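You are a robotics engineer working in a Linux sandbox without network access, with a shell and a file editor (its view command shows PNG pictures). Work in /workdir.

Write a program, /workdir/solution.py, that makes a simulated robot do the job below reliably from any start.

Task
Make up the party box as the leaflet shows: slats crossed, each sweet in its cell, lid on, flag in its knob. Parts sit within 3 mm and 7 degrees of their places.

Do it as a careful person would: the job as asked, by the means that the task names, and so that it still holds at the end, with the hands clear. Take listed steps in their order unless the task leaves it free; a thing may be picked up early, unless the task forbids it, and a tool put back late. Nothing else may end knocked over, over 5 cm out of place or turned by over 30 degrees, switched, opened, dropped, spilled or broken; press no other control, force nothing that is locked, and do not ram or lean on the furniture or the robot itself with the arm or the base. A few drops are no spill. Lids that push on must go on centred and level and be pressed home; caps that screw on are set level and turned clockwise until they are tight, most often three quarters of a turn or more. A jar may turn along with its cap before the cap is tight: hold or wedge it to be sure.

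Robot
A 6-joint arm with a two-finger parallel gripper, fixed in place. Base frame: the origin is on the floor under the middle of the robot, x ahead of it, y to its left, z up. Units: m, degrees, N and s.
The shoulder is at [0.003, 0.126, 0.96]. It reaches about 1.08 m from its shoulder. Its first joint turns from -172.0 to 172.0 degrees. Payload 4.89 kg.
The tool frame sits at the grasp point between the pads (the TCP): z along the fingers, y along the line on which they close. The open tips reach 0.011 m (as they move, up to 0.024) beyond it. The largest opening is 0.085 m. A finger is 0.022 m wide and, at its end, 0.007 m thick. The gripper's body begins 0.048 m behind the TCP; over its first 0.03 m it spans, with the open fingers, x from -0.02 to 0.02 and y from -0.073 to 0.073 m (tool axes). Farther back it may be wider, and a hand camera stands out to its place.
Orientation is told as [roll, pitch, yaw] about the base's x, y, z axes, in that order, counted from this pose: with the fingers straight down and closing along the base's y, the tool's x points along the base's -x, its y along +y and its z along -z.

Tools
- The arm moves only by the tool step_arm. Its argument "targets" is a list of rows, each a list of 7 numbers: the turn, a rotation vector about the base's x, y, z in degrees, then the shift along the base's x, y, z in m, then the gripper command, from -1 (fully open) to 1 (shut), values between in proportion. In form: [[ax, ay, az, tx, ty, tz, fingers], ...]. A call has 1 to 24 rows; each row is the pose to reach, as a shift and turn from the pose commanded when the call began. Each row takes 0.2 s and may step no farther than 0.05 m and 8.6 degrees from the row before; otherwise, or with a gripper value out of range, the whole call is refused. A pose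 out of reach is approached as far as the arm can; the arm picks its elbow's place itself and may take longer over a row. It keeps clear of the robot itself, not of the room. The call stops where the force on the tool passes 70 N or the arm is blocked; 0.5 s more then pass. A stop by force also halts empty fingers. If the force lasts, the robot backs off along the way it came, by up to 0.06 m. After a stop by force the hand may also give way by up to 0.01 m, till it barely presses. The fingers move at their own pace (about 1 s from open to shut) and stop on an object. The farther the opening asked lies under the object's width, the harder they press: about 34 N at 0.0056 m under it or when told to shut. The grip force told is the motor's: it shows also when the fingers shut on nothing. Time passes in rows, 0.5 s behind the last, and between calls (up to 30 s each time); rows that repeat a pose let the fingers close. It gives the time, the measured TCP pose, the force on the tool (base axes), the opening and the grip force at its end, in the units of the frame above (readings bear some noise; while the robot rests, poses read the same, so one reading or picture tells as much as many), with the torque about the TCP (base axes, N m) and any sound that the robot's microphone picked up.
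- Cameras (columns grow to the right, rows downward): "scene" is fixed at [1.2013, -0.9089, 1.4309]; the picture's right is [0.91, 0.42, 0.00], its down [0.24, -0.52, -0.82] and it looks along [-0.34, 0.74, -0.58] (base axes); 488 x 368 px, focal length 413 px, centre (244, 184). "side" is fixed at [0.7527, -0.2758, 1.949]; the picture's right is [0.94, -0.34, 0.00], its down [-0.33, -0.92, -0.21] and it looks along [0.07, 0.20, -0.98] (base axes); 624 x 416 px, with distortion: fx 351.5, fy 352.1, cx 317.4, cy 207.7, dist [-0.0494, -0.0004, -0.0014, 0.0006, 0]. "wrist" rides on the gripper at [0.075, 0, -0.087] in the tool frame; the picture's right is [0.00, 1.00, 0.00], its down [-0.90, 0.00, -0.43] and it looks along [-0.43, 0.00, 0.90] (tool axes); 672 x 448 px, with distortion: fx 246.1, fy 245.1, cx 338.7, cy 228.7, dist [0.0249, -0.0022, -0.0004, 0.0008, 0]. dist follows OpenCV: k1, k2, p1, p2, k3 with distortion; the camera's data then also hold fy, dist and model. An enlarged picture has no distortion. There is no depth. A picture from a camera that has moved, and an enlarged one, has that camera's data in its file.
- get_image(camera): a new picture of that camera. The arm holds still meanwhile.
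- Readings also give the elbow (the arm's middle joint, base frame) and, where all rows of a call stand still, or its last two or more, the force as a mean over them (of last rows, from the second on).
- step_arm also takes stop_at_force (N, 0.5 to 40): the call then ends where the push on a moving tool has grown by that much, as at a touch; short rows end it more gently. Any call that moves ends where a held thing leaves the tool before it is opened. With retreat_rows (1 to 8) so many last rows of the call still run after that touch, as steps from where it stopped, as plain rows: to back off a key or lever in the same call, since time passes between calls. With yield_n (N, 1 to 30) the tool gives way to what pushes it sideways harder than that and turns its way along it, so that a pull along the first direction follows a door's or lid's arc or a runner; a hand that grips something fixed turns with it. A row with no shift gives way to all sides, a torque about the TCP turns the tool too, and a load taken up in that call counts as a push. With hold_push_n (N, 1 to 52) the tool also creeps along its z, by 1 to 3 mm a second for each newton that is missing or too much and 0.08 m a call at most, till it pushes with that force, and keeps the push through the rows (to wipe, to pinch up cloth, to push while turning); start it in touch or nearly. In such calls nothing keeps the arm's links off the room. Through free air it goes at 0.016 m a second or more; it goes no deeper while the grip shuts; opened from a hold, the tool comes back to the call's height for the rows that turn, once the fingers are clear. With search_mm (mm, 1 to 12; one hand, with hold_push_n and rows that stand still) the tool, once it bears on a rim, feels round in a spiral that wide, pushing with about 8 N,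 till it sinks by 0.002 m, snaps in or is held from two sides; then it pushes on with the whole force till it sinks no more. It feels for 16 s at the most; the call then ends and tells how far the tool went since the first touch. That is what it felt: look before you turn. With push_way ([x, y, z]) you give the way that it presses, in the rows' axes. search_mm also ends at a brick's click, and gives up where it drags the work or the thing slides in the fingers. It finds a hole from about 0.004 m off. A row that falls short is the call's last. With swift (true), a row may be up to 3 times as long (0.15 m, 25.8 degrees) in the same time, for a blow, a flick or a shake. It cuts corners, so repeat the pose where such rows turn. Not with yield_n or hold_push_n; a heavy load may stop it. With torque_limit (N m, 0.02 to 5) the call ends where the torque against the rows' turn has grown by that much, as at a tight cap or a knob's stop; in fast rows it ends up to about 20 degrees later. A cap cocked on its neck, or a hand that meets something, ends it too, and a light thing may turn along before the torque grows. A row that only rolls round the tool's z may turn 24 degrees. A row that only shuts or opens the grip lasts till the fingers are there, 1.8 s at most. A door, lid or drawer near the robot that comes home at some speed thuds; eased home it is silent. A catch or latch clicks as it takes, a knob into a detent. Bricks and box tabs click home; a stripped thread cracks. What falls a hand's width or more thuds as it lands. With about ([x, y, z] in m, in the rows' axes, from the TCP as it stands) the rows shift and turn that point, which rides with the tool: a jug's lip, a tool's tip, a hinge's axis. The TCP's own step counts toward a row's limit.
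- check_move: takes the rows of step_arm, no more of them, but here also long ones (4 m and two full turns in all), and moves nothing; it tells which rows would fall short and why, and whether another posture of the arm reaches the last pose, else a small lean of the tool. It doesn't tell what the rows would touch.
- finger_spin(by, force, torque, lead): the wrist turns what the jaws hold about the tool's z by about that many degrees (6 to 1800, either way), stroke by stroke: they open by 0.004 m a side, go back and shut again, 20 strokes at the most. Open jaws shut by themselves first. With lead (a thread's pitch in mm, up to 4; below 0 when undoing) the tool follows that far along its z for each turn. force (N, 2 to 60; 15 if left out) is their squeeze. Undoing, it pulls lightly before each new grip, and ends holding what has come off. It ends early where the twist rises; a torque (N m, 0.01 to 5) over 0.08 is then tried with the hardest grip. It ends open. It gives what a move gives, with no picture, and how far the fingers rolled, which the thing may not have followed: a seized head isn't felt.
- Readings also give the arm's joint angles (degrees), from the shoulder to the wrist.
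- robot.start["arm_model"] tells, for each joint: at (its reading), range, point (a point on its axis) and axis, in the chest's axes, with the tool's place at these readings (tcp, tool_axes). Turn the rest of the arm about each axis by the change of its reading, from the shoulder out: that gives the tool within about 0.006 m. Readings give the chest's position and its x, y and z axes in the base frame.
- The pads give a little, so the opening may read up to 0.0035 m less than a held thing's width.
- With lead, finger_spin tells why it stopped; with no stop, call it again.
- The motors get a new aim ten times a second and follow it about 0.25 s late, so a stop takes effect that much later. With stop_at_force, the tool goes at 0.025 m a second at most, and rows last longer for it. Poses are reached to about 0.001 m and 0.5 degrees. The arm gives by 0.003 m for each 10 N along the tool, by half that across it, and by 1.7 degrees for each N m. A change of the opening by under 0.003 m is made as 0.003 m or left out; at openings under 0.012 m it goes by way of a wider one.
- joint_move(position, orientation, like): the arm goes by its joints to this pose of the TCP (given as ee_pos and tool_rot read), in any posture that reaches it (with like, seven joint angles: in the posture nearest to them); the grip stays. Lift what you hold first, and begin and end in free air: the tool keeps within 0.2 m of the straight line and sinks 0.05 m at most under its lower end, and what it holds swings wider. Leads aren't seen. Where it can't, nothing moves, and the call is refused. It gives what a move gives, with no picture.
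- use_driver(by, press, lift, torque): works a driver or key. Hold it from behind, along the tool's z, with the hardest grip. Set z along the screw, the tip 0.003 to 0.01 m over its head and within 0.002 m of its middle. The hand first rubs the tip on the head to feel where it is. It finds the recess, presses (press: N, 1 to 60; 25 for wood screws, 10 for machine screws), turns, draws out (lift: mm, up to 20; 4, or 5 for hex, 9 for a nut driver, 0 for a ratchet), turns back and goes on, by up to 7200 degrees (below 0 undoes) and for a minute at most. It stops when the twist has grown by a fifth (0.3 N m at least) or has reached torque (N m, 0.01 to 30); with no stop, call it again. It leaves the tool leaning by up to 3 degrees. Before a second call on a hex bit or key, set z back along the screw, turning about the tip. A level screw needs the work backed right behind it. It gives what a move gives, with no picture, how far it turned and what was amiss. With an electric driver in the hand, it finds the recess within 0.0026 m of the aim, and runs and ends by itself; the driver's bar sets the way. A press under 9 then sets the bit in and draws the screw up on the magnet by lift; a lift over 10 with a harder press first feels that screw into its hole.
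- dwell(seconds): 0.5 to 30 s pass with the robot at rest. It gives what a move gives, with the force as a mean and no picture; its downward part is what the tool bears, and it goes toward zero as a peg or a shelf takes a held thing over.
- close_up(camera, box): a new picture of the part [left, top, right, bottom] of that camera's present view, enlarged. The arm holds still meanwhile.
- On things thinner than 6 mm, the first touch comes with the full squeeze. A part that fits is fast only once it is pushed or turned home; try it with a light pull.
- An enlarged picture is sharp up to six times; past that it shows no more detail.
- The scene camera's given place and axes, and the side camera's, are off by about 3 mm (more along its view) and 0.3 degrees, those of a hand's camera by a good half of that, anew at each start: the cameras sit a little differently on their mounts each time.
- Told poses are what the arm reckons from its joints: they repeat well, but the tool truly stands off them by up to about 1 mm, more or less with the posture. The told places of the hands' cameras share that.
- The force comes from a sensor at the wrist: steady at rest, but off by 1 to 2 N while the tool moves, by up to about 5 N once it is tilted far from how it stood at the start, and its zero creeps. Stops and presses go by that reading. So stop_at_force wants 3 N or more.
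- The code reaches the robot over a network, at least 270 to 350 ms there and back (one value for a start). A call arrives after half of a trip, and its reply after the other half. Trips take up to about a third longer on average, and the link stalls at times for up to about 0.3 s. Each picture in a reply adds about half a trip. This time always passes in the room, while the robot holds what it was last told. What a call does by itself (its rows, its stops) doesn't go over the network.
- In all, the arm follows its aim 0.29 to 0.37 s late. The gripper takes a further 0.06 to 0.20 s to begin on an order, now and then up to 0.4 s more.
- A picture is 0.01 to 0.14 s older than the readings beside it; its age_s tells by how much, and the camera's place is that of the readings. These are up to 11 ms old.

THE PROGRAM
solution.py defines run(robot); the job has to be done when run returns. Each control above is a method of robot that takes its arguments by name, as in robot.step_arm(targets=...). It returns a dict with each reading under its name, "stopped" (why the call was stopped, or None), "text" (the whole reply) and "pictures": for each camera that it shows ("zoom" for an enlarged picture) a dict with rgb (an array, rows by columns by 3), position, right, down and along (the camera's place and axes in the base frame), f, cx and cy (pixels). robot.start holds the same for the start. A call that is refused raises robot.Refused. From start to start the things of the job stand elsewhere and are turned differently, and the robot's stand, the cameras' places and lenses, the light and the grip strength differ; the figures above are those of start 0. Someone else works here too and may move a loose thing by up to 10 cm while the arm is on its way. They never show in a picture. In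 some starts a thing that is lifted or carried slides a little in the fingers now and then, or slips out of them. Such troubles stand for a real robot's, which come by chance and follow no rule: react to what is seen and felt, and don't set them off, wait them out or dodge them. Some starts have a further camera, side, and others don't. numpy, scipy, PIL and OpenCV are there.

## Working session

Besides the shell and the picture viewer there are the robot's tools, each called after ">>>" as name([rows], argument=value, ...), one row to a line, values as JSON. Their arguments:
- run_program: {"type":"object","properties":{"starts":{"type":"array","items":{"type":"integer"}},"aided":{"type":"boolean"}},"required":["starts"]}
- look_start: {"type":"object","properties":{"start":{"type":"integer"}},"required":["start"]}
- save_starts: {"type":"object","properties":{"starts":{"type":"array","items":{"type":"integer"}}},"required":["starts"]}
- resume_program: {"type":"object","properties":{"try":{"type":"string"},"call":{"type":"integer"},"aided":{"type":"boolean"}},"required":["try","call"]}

Start 0 reads:
time_s: 0.0
ee_pos: [0.3671, 0.2857, 1.0292]
tool_rot: [0.0, 0.1, 0.0]
ft_force: [0.0, 0.0, 0.0]
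wrist_torque: [0.0, 0.0, 0.0]
grip_width: 0.0851
grip_force: 0.1
joint angles: [24.3, -10.8, 0.0, 116.5, 105.6, 90.0, 24.3]
elbow: [-0.0162, -0.026, 1.3772]
chest position: [0.0001, -0.0001, 0.96]
chest axes: [[1.0, -0.0002, 0.0], [0.0002, 1.0, 0.0], [0.0, 0.0, 1.0]]
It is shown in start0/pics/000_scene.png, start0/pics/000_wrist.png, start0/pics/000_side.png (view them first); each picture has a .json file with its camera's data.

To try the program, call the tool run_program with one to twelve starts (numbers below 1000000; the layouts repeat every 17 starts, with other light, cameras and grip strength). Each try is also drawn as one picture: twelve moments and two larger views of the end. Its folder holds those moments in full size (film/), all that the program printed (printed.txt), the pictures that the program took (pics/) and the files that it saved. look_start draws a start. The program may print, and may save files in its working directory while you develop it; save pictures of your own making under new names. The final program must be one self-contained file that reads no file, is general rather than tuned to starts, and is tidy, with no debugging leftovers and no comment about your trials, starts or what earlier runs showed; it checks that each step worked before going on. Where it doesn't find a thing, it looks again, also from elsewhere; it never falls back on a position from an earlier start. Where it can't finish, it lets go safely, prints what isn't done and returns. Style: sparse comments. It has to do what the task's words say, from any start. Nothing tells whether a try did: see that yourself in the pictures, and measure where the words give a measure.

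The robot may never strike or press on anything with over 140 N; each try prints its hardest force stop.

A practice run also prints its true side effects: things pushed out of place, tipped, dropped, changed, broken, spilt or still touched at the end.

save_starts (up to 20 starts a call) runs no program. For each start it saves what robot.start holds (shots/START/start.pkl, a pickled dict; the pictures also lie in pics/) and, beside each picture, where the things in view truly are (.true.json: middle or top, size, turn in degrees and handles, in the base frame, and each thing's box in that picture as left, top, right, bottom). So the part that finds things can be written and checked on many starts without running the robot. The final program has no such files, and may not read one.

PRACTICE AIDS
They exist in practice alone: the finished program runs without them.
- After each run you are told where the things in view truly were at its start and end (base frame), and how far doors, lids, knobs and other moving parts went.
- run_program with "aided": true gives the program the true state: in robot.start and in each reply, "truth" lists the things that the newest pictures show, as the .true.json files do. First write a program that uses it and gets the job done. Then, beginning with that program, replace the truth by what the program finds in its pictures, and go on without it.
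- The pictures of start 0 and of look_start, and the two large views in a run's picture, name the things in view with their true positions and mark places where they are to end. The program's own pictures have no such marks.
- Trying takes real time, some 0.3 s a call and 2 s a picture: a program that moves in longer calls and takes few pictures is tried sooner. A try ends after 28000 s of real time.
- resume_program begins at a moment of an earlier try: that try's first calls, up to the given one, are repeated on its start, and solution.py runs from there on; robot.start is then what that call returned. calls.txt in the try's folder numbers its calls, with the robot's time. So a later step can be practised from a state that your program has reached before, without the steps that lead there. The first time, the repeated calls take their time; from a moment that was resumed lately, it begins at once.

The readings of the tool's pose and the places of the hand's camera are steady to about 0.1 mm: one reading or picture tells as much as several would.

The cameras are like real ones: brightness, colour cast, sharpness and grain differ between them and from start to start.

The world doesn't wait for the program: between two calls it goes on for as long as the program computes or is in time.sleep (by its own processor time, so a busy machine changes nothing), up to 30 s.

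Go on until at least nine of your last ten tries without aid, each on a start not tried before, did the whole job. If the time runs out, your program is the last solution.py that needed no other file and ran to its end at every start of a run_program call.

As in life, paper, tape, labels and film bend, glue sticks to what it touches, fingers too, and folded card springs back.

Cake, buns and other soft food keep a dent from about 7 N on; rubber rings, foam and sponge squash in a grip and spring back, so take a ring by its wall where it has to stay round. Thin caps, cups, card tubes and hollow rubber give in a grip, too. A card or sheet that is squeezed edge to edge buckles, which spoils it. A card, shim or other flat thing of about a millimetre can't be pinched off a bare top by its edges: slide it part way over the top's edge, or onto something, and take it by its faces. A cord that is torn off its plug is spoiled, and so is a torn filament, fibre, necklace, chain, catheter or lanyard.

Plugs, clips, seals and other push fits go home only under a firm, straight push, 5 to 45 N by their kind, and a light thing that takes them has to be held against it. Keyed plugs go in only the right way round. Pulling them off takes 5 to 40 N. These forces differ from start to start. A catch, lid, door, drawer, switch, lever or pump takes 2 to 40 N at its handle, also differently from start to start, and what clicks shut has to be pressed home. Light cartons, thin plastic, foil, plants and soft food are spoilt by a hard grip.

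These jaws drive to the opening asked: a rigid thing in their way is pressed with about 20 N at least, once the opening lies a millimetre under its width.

```bash
cd /workdir; ls -laR . | head -50; cat start0/pics/*.json; nproc; python3 -V; python3 -c "import cv2, numpy, scipy; print(cv2.__version__, numpy.__version__, scipy.__version__)"
```

```text
.:
total 16
drwxr-xr-x  4 agent agent 4096 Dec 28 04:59 .
drwxr-xr-x 22 root  root  4096 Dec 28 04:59 ..
drwxr-xr-x  2 agent agent 4096 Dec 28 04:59 pics
drwxr-xr-x  3 agent agent 4096 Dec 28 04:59 start0

./pics:
total 8
drwxr-xr-x 2 agent agent 4096 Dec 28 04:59 .
drwxr-xr-x 4 agent agent 4096 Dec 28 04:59 ..

./start0:
total 12
drwxr-xr-x 3 agent agent 4096 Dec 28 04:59 .
drwxr-xr-x 4 agent agent 4096 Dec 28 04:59 ..
drwxr-xr-x 2 agent agent 4096 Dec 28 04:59 pics

./start0/pics:
total 1360
drwxr-xr-x 2 agent agent   4096 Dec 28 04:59 .
drwxr-xr-x 3 agent agent   4096 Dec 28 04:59 ..
-rw-r--r-- 1 agent agent    198 Jan  1  1970 000_scene.json
-rw-r--r-- 1 agent agent 410638 Jan  1  1970 000_scene.png
-rw-r--r-- 1 agent agent    277 Jan  1  1970 000_side.json
-rw-r--r-- 1 agent agent 471716 Jan  1  1970 000_side.png
-rw-r--r-- 1 agent agent    273 Jan  1  1970 000_wrist.json
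-rw-r--r-- 1 agent agent 481452 Jan  1  1970 000_wrist.png
{"position": [1.2013, -0.9089, 1.4309], "right": [0.9096, 0.4156, 0.0], "down": [0.2397, -0.5246, -0.8169], "along": [-0.3395, 0.7431, -0.5767], "f": 412.6, "cx": 244.0, "cy": 184.0, "age_s": 0.056}{"position": [0.7527, -0.2758, 1.949], "right": [0.9398, -0.3418, 0.0], "down": [-0.3342, -0.9189, -0.2097], "along": [0.0717, 0.197, -0.9778], "f": 351.5, "cx": 317.4, "cy": 207.7, "fy": 352.1, "dist": [-0.0494, -0.0004, -0.0014, 0.0006, 0], "model": "radial", "age_s": 0.066}{"position": [0.2927, 0.2846, 1.1171], "right": [0.0003, 1.0, 0.0019], "down": [0.9028, -0.001, 0.4299], "along": [0.4299, 0.0016, -0.9028], "f": 246.1, "cx": 338.7, "cy": 228.7, "fy": 245.1, "dist": [0.0249, -0.0022, -0.0004, 0.0008, 0], "model": "radial", "age_s": 0.034}2
Python 3.13.15
4.12.0 2.3.5 1.16.1
```

View /workdir/start0/pics/000_scene.png

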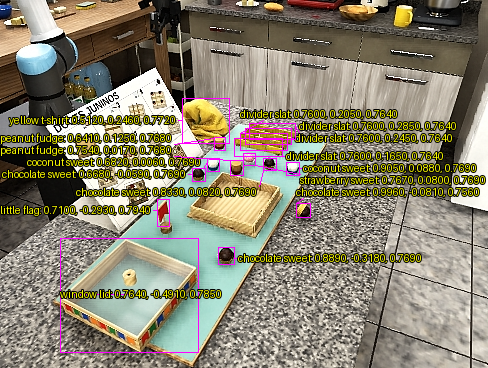

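View /workdir/start0/pics/000_wrist.png

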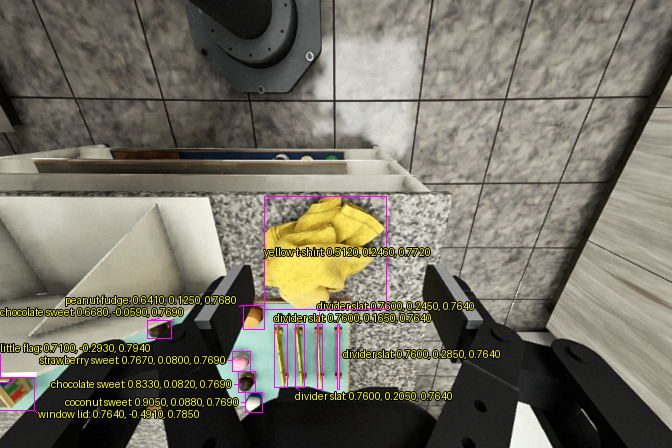

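View /workdir/start0/pics/000_side.png

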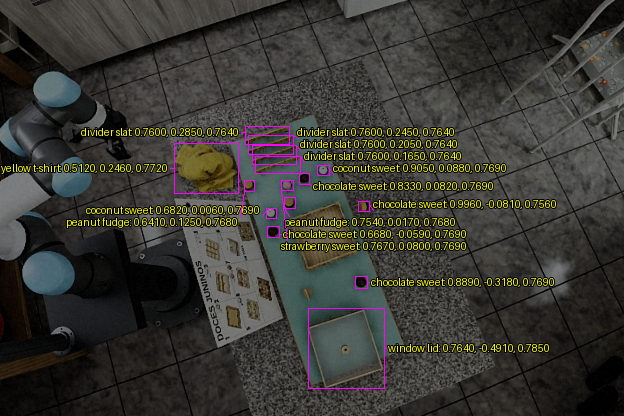

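>>> save_starts(starts=[0,1,2,3,4,5,6,7,8,9,10,11,12,13,14,15,16])

```text
shots/0: start.pkl, pics/000_scene.true.json, pics/000_wrist.true.json, pics/000_side.true.json
shots/1: start.pkl, pics/000_scene.true.json, pics/000_wrist.true.json, pics/000_side.true.json
shots/2: start.pkl, pics/000_scene.true.json, pics/000_wrist.true.json, pics/000_side.true.json
shots/3: start.pkl, pics/000_scene.true.json, pics/000_wrist.true.json, pics/000_side.true.json
shots/4: start.pkl, pics/000_scene.true.json, pics/000_wrist.true.json, pics/000_side.true.json
shots/5: start.pkl, pics/000_scene.true.json, pics/000_wrist.true.json, pics/000_side.true.json
shots/6: start.pkl, pics/000_scene.true.json, pics/000_wrist.true.json, pics/000_side.true.json
shots/7: start.pkl, pics/000_scene.true.json, pics/000_wrist.true.json, pics/000_side.true.json
shots/8: start.pkl, pics/000_scene.true.json, pics/000_wrist.true.json, pics/000_side.true.json
shots/9: start.pkl, pics/000_scene.true.json, pics/000_wrist.true.json, pics/000_side.true.json
shots/10: start.pkl, pics/000_scene.true.json, pics/000_wrist.true.json, pics/000_side.true.json
shots/11: start.pkl, pics/000_scene.true.json, pics/000_wrist.true.json, pics/000_side.true.json
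shots/12: start.pkl, pics/000_scene.true.json, pics/000_wrist.true.json, pics/000_side.true.json
shots/13: start.pkl, pics/000_scene.true.json, pics/000_wrist.true.json, pics/000_side.true.json
shots/14: start.pkl, pics/000_scene.true.json, pics/000_wrist.true.json, pics/000_side.true.json
shots/15: start.pkl, pics/000_scene.true.json, pics/000_wrist.true.json, pics/000_side.true.json
shots/16: start.pkl, pics/000_scene.true.json, pics/000_wrist.true.json, pics/000_side.true.json
```

```bash
cd /workdir; ls shots/0 shots/0/pics; cat shots/0/pics/000_scene.true.json; python3 -c "
import pickle
s=pickle.load(open('shots/0/start.pkl','rb'))
for k,v in s.items():
    if k!='pictures': print(k, ':', v)
print({k:list(v.keys()) for k,v in s['pictures'].items()})
"
```

```text
shots/0:
pics
start.pkl

shots/0/pics:
000_scene.json
000_scene.png
000_scene.true.json
000_side.json
000_side.png
000_side.true.json
000_wrist.json
000_wrist.png
000_wrist.true.json
{"time_s": 0.0, "things": [{"name": "divider slat", "centre": [0.76, 0.165, 0.764], "size": [0.167, 0.003, 0.024], "yaw": 180.0, "tilt": 0, "foot_top_z": [0.752, 0.776], "box": [234, 138, 282, 156]}, {"name": "divider slat", "centre": [0.76, 0.205, 0.764], "size": [0.167, 0.003, 0.024], "yaw": 180.0, "tilt": 0, "foot_top_z": [0.752, 0.776], "box": [240, 133, 287, 150]}, {"name": "divider slat", "centre": [0.76, 0.245, 0.764], "size": [0.167, 0.003, 0.024], "yaw": 180.0, "tilt": 180, "foot_top_z": [0.752, 0.776], "box": [245, 128, 291, 144]}, {"name": "divider slat", "centre": [0.76, 0.285, 0.764], "size": [0.167, 0.003, 0.024], "yaw": 180.0, "tilt": 180, "foot_top_z": [0.752, 0.776], "box": [249, 123, 295, 139]}, {"name": "chocolate sweet", "centre": [0.996, -0.081, 0.756], "size": [0.037, 0.037, 0.034], "yaw": -71.0, "tilt":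 108, "foot_top_z": [0.727, 0.786], "box": [296, 203, 310, 217]}, {"name": "chocolate sweet", "centre": [0.668, -0.059, 0.769], "size": [0.037, 0.037, 0.034], "yaw": 89.0, "tilt": 0, "foot_top_z": [0.752, 0.786], "box": [192, 168, 205, 181]}, {"name": "chocolate sweet", "centre": [0.833, 0.082, 0.769], "size": [0.037, 0.037, 0.034], "yaw": -92.0, "tilt": 0, "foot_top_z": [0.752, 0.786], "box": [263, 158, 276, 170]}, {"name": "chocolate sweet", "centre": [0.889, -0.318, 0.769], "size": [0.037, 0.037, 0.034], "yaw": -67.0, "tilt": 0, "foot_top_z": [0.752, 0.786], "box": [218, 247, 234, 264]}, {"name": "coconut sweet", "centre": [0.905, 0.088, 0.769], "size": [0.037, 0.037, 0.034], "yaw": -165.0, "tilt": 0, "foot_top_z": [0.752, 0.786], "box": [286, 162, 299, 175]}, {"name": "coconut sweet", "centre": [0.682, 0.006, 0.769], "size": [0.037, 0.037, 0.034], "yaw": -168.0, "tilt": 0, "foot_top_z": [0.752, 0.786], "box": [207, 158, 219, 171]}, {"name": "peanut fudge", "centre": [0.754, 0.017, 0.768], "size": [0.037, 0.037, 0.033], "yaw": 59.0, "tilt": 0, "foot_top_z": [0.752, 0.785], "box": [230, 160, 243, 175]}, {"name": "peanut fudge", "centre": [0.641, 0.125, 0.768], "size": [0.037, 0.037, 0.033], "yaw": -5.0, "tilt": 0, "foot_top_z": [0.752, 0.785], "box": [214, 137, 225, 150]}, {"name": "strawberry sweet", "centre": [0.767, 0.08, 0.769], "size": [0.037, 0.037, 0.034], "yaw": -91.0, "tilt": 0, "foot_top_z": [0.752, 0.786], "box": [243, 153, 255, 165]}, {"name": "window lid", "centre": [0.764, -0.491, 0.785], "size": [0.189, 0.189, 0.067], "yaw": 87.0, "tilt": 0, "foot_top_z": [0.752, 0.819], "box": [60, 238, 198, 352]}, {"name": "little flag", "centre": [0.71, -0.293, 0.794], "size": [0.038, 0.004, 0.085], "yaw": 90.0, "tilt": 3, "foot_top_z": [0.751, 0.838], "box": [157, 199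, 169, 226]}, {"name": "yellow t-shirt", "centre": [0.512, 0.246, 0.772], "corners": [[0.613, 0.195, 0.744], [0.465, 0.363, 0.748], [0.413, 0.29, 0.742], [0.583, 0.146, 0.743]], "top_z": 0.851, "own_corners": [[0.591, 0.25, 0.741], [0.519, 0.242, 0.741], [0.463, 0.344, 0.741], [0.567, 0.169, 0.741]], "lies_open": 0.2, "neck": [0.428, 0.269, 0.745], "box": [182, 98, 229, 143]}]}stopped : None
text : time_s: 0.0
ee_pos: [0.3671, 0.2857, 1.0292]
tool_rot: [0.0, 0.1, 0.0]
ft_force: [0.0, 0.0, 0.0]
wrist_torque: [0.0, 0.0, 0.0]
grip_width: 0.0851
grip_force: 0.1
joint angles: [24.3, -10.8, 0.0, 116.5, 105.6, 90.0, 24.3]
elbow: [-0.0162, -0.026, 1.3772]
chest position: [0.0001, -0.0001, 0.96]
chest axes: [[1.0, -0.0002, 0.0], [0.0002, 1.0, 0.0], [0.0, 0.0, 1.0]]
time_s : 0.0
ee_pos : [0.3671, 0.2857, 1.0292]
tool_rot : [0.0, 0.1, 0.0]
ft_force : [0.0, 0.0, 0.0]
wrist_torque : [0.0, 0.0, 0.0]
grip_width : 0.0851
grip_force : 0.1
joint angles : [24.3, -10.8, 0.0, 116.5, 105.6, 90.0, 24.3]
elbow : [-0.0162, -0.026, 1.3772]
chest position : [0.0001, -0.0001, 0.96]
chest axes : [[1.0, -0.0002, 0.0], [0.0002, 1.0, 0.0], [0.0, 0.0, 1.0]]
arm_model : {'at': [24.29, -10.81, 0.0, 116.49, 105.62, 89.96, 24.3], 'range': [[-170.0, 170.0], [-95.0, 112.0], [0.0, 0.0], [2.0, 164.0], [-66.0, 273.0], [-170.0, 170.0], [-175.0, 175.0]], 'point': [[0.06, 0.0, 0.0], [0.0032, 0.1258, 0.0], [0.0032, 0.1258, 0.0], [-0.0155, -0.0264, 0.4175], [0.3285, 0.1289, 0.3115], [0.2762, 0.2446, 0.3115], [0.3672, 0.2858, 0.2114]], 'axis': [[0.0, 0.0, 1.0], [-0.4114, 0.9115, 0.0], [0.0, 0.0, 0.0], [-0.4114, 0.9115, 0.0], [0.4114, -0.9115, 0.0], [-0.9115, -0.4114, 0.0011], [-0.0013, 0.0002, -1.0]], 'slides': [False, False, False, False, False, False, False], 'tcp': [0.3671, 0.2858, 0.0693], 'tool_axes': [[-1.0, 0.0001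, 0.0013], [0.0001, 1.0, 0.0002], [-0.0013, 0.0002, -1.0]]}
{'scene': ['position', 'right', 'down', 'along', 'f', 'cx', 'cy', 'age_s', 'rgb'], 'wrist': ['position', 'right', 'down', 'along', 'f', 'cx', 'cy', 'fy', 'dist', 'model', 'age_s', 'rgb'], 'side': ['position', 'right', 'down', 'along', 'f', 'cx', 'cy', 'fy', 'dist', 'model', 'age_s', 'rgb']}
```

```bash
cd /workdir; mkdir -p v; python3 -c "
import pickle, numpy as np, cv2
ims=[]
for i in range(17):
    s=pickle.load(open(f'shots/{i}/start.pkl','rb'))
    print(i, s['ee_pos'], s['tool_rot'], {k:(v['rgb'].shape, v['position'], v['f']) for k,v in s['pictures'].items()})
    im=s['pictures']['scene']['rgb']
    ims.append(cv2.resize(im,(650,490)))
for j in range(3):
    g=ims[j*6:j*6+6]
    while len(g)<6: g.append(np.zeros_like(ims[0]))
    cv2.imwrite(f'v/scenes{j}.png', np.vstack([np.hstack(g[:3]),np.hstack(g[3:])])[...,::-1])
"
```

```text
0 [0.3671, 0.2857, 1.0292] [0.0, 0.1, 0.0] {'scene': ((368, 488, 3), array([ 1.2013, -0.9089,  1.4309]), 412.6), 'wrist': ((448, 672, 3), array([0.2927, 0.2846, 1.1171]), 246.1), 'side': ((416, 624, 3), array([ 0.7527, -0.2758,  1.949 ]), 351.5)}
1 [0.4883, 0.2509, 1.0271] [0.0, 0.0, 0.0] {'scene': ((368, 488, 3), array([1.1642, 0.5284, 1.5059]), 407.0), 'wrist': ((448, 672, 3), array([0.4129, 0.2521, 1.1149]), 246.1), 'side': ((416, 624, 3), array([ 1.0816, -0.3253,  1.8373]), 334.3)}
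2 [0.5607, -0.1567, 1.0482] [0.0, 0.0, 0.0] {'scene': ((368, 488, 3), array([ 1.3391, -0.7644,  1.5621]), 377.5), 'wrist': ((448, 672, 3), array([ 0.4858, -0.155 ,  1.1358]), 246.1), 'side': ((416, 624, 3), array([ 1.0342, -0.1135,  1.8501]), 453.1)}
3 [0.5611, -0.2164, 0.9917] [-0.1, 0.0, 0.0] {'scene': ((368, 488, 3), array([1.2908, 0.4728, 1.5382]), 492.5), 'wrist': ((448, 672, 3), array([ 0.4851, -0.2153,  1.0795]), 246.1), 'side': ((416, 624, 3), array([ 1.1438, -0.0318,  1.8374]), 499.2)}
4 [0.5107, 0.2304, 0.991] [0.0, 0.1, 0.0] {'scene': ((368, 488, 3), array([1.0762, 0.3808, 1.6647]), 423.6), 'wrist': ((448, 672, 3), array([0.4358, 0.2289, 1.0789]), 246.1), 'side': ((416, 624, 3), array([ 1.1297, -0.3225,  1.8592]), 373.6)}
5 [0.6081, 0.173, 1.0496] [0.0, -0.1, 0.0] {'scene': ((368, 488, 3), array([ 1.0369, -0.9626,  1.4801]), 365.2), 'wrist': ((448, 672, 3), array([0.5329, 0.1712, 1.1372]), 246.1), 'side': ((416, 624, 3), array([ 1.0021, -0.3246,  1.873 ]), 408.3)}
6 [0.5218, -0.1714, 1.0359] [0.0, 0.1, -0.1] {'scene': ((368, 488, 3), array([ 1.4477, -0.8456,  1.8297]), 505.5), 'wrist': ((448, 672, 3), array([ 0.4452, -0.1713,  1.1237]), 246.1), 'side': ((416, 624, 3), array([1.0926, 0.0168, 1.8351]), 413.3)}
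7 [0.6078, 0.1789, 1.0701] [0.0, 0.0, 0.0] {'scene': ((368, 488, 3), array([ 1.4021, -0.8309,  1.9321]), 493.9), 'wrist': ((448, 672, 3), array([0.5329, 0.1776, 1.1579]), 246.1), 'side': ((416, 624, 3), array([ 1.1673, -0.163 ,  1.8671]), 492.1)}
8 [0.4403, -0.117, 1.0969] [0.0, 0.0, 0.0] {'scene': ((368, 488, 3), array([ 1.0873, -0.7012,  1.7139]), 304.7), 'wrist': ((448, 672, 3), array([ 0.364 , -0.1177,  1.1848]), 246.1), 'side': ((416, 624, 3), array([ 0.9082, -0.1346,  1.8865]), 361.4)}
9 [0.638, 0.0956, 1.0198] [0.0, -0.1, 0.0] {'scene': ((368, 488, 3), array([ 1.2584, -0.5371,  1.6844]), 368.7), 'wrist': ((448, 672, 3), array([0.562 , 0.0967, 1.1074]), 246.1), 'side': ((416, 624, 3), array([ 0.8713, -0.0714,  1.8607]), 513.6)}
10 [0.5247, -0.3065, 1.0501] [0.0, 0.0, 0.0] {'scene': ((368, 488, 3), array([1.3184, 0.3975, 1.4939]), 483.6), 'wrist': ((448, 672, 3), array([ 0.4484, -0.3071,  1.1383]), 246.1), 'side': ((416, 624, 3), array([ 1.0891, -0.289 ,  1.8469]), 496.7)}
11 [0.513, 0.2025, 1.0977] [0.0, 0.0, 0.0] {'scene': ((368, 488, 3), array([1.3569, 0.3825, 1.5594]), 404.1), 'wrist': ((448, 672, 3), array([0.4383, 0.2013, 1.1855]), 246.1), 'side': ((416, 624, 3), array([1.3434, 0.0039, 2.1523]), 534.4)}
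12 [0.5651, -0.0162, 1.0677] [0.0, -0.1, 0.0] {'scene': ((368, 488, 3), array([1.1189, 0.6154, 1.4371]), 423.3), 'wrist': ((448, 672, 3), array([ 0.489 , -0.0151,  1.1555]), 246.1), 'side': ((416, 624, 3), array([ 1.0683, -0.1141,  1.8446]), 423.6)}
13 [0.4323, -0.0664, 1.0145] [0.0, 0.0, 0.0] {'scene': ((368, 488, 3), array([ 1.3243, -0.661 ,  1.4888]), 361.2), 'wrist': ((448, 672, 3), array([ 0.3586, -0.0671,  1.1021]), 246.1), 'side': ((416, 624, 3), array([0.9934, 0.0512, 1.8822]), 365.3)}
14 [0.5534, -0.0874, 1.0725] [0.0, 0.0, 0.0] {'scene': ((368, 488, 3), array([ 1.3069, -0.9026,  1.4025]), 371.7), 'wrist': ((448, 672, 3), array([ 0.4772, -0.0874,  1.1602]), 246.1), 'side': ((416, 624, 3), array([ 1.1723, -0.3911,  1.8287]), 358.4)}
15 [0.5558, -0.0707, 1.0858] [0.0, 0.0, 0.1] {'scene': ((368, 488, 3), array([ 1.3784, -0.8859,  1.4427]), 423.2), 'wrist': ((448, 672, 3), array([ 0.4796, -0.0706,  1.1733]), 246.1), 'side': ((416, 624, 3), array([ 1.0994, -0.3714,  1.8622]), 465.7)}
16 [0.4779, 0.2594, 1.0809] [0.0, 0.0, -0.2] {'scene': ((368, 488, 3), array([1.3521, 0.3672, 1.6055]), 402.8), 'wrist': ((448, 672, 3), array([0.4036, 0.2585, 1.1689]), 246.1), 'side': ((416, 624, 3), array([ 1.176 , -0.4149,  1.8979]), 371.9)}
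```

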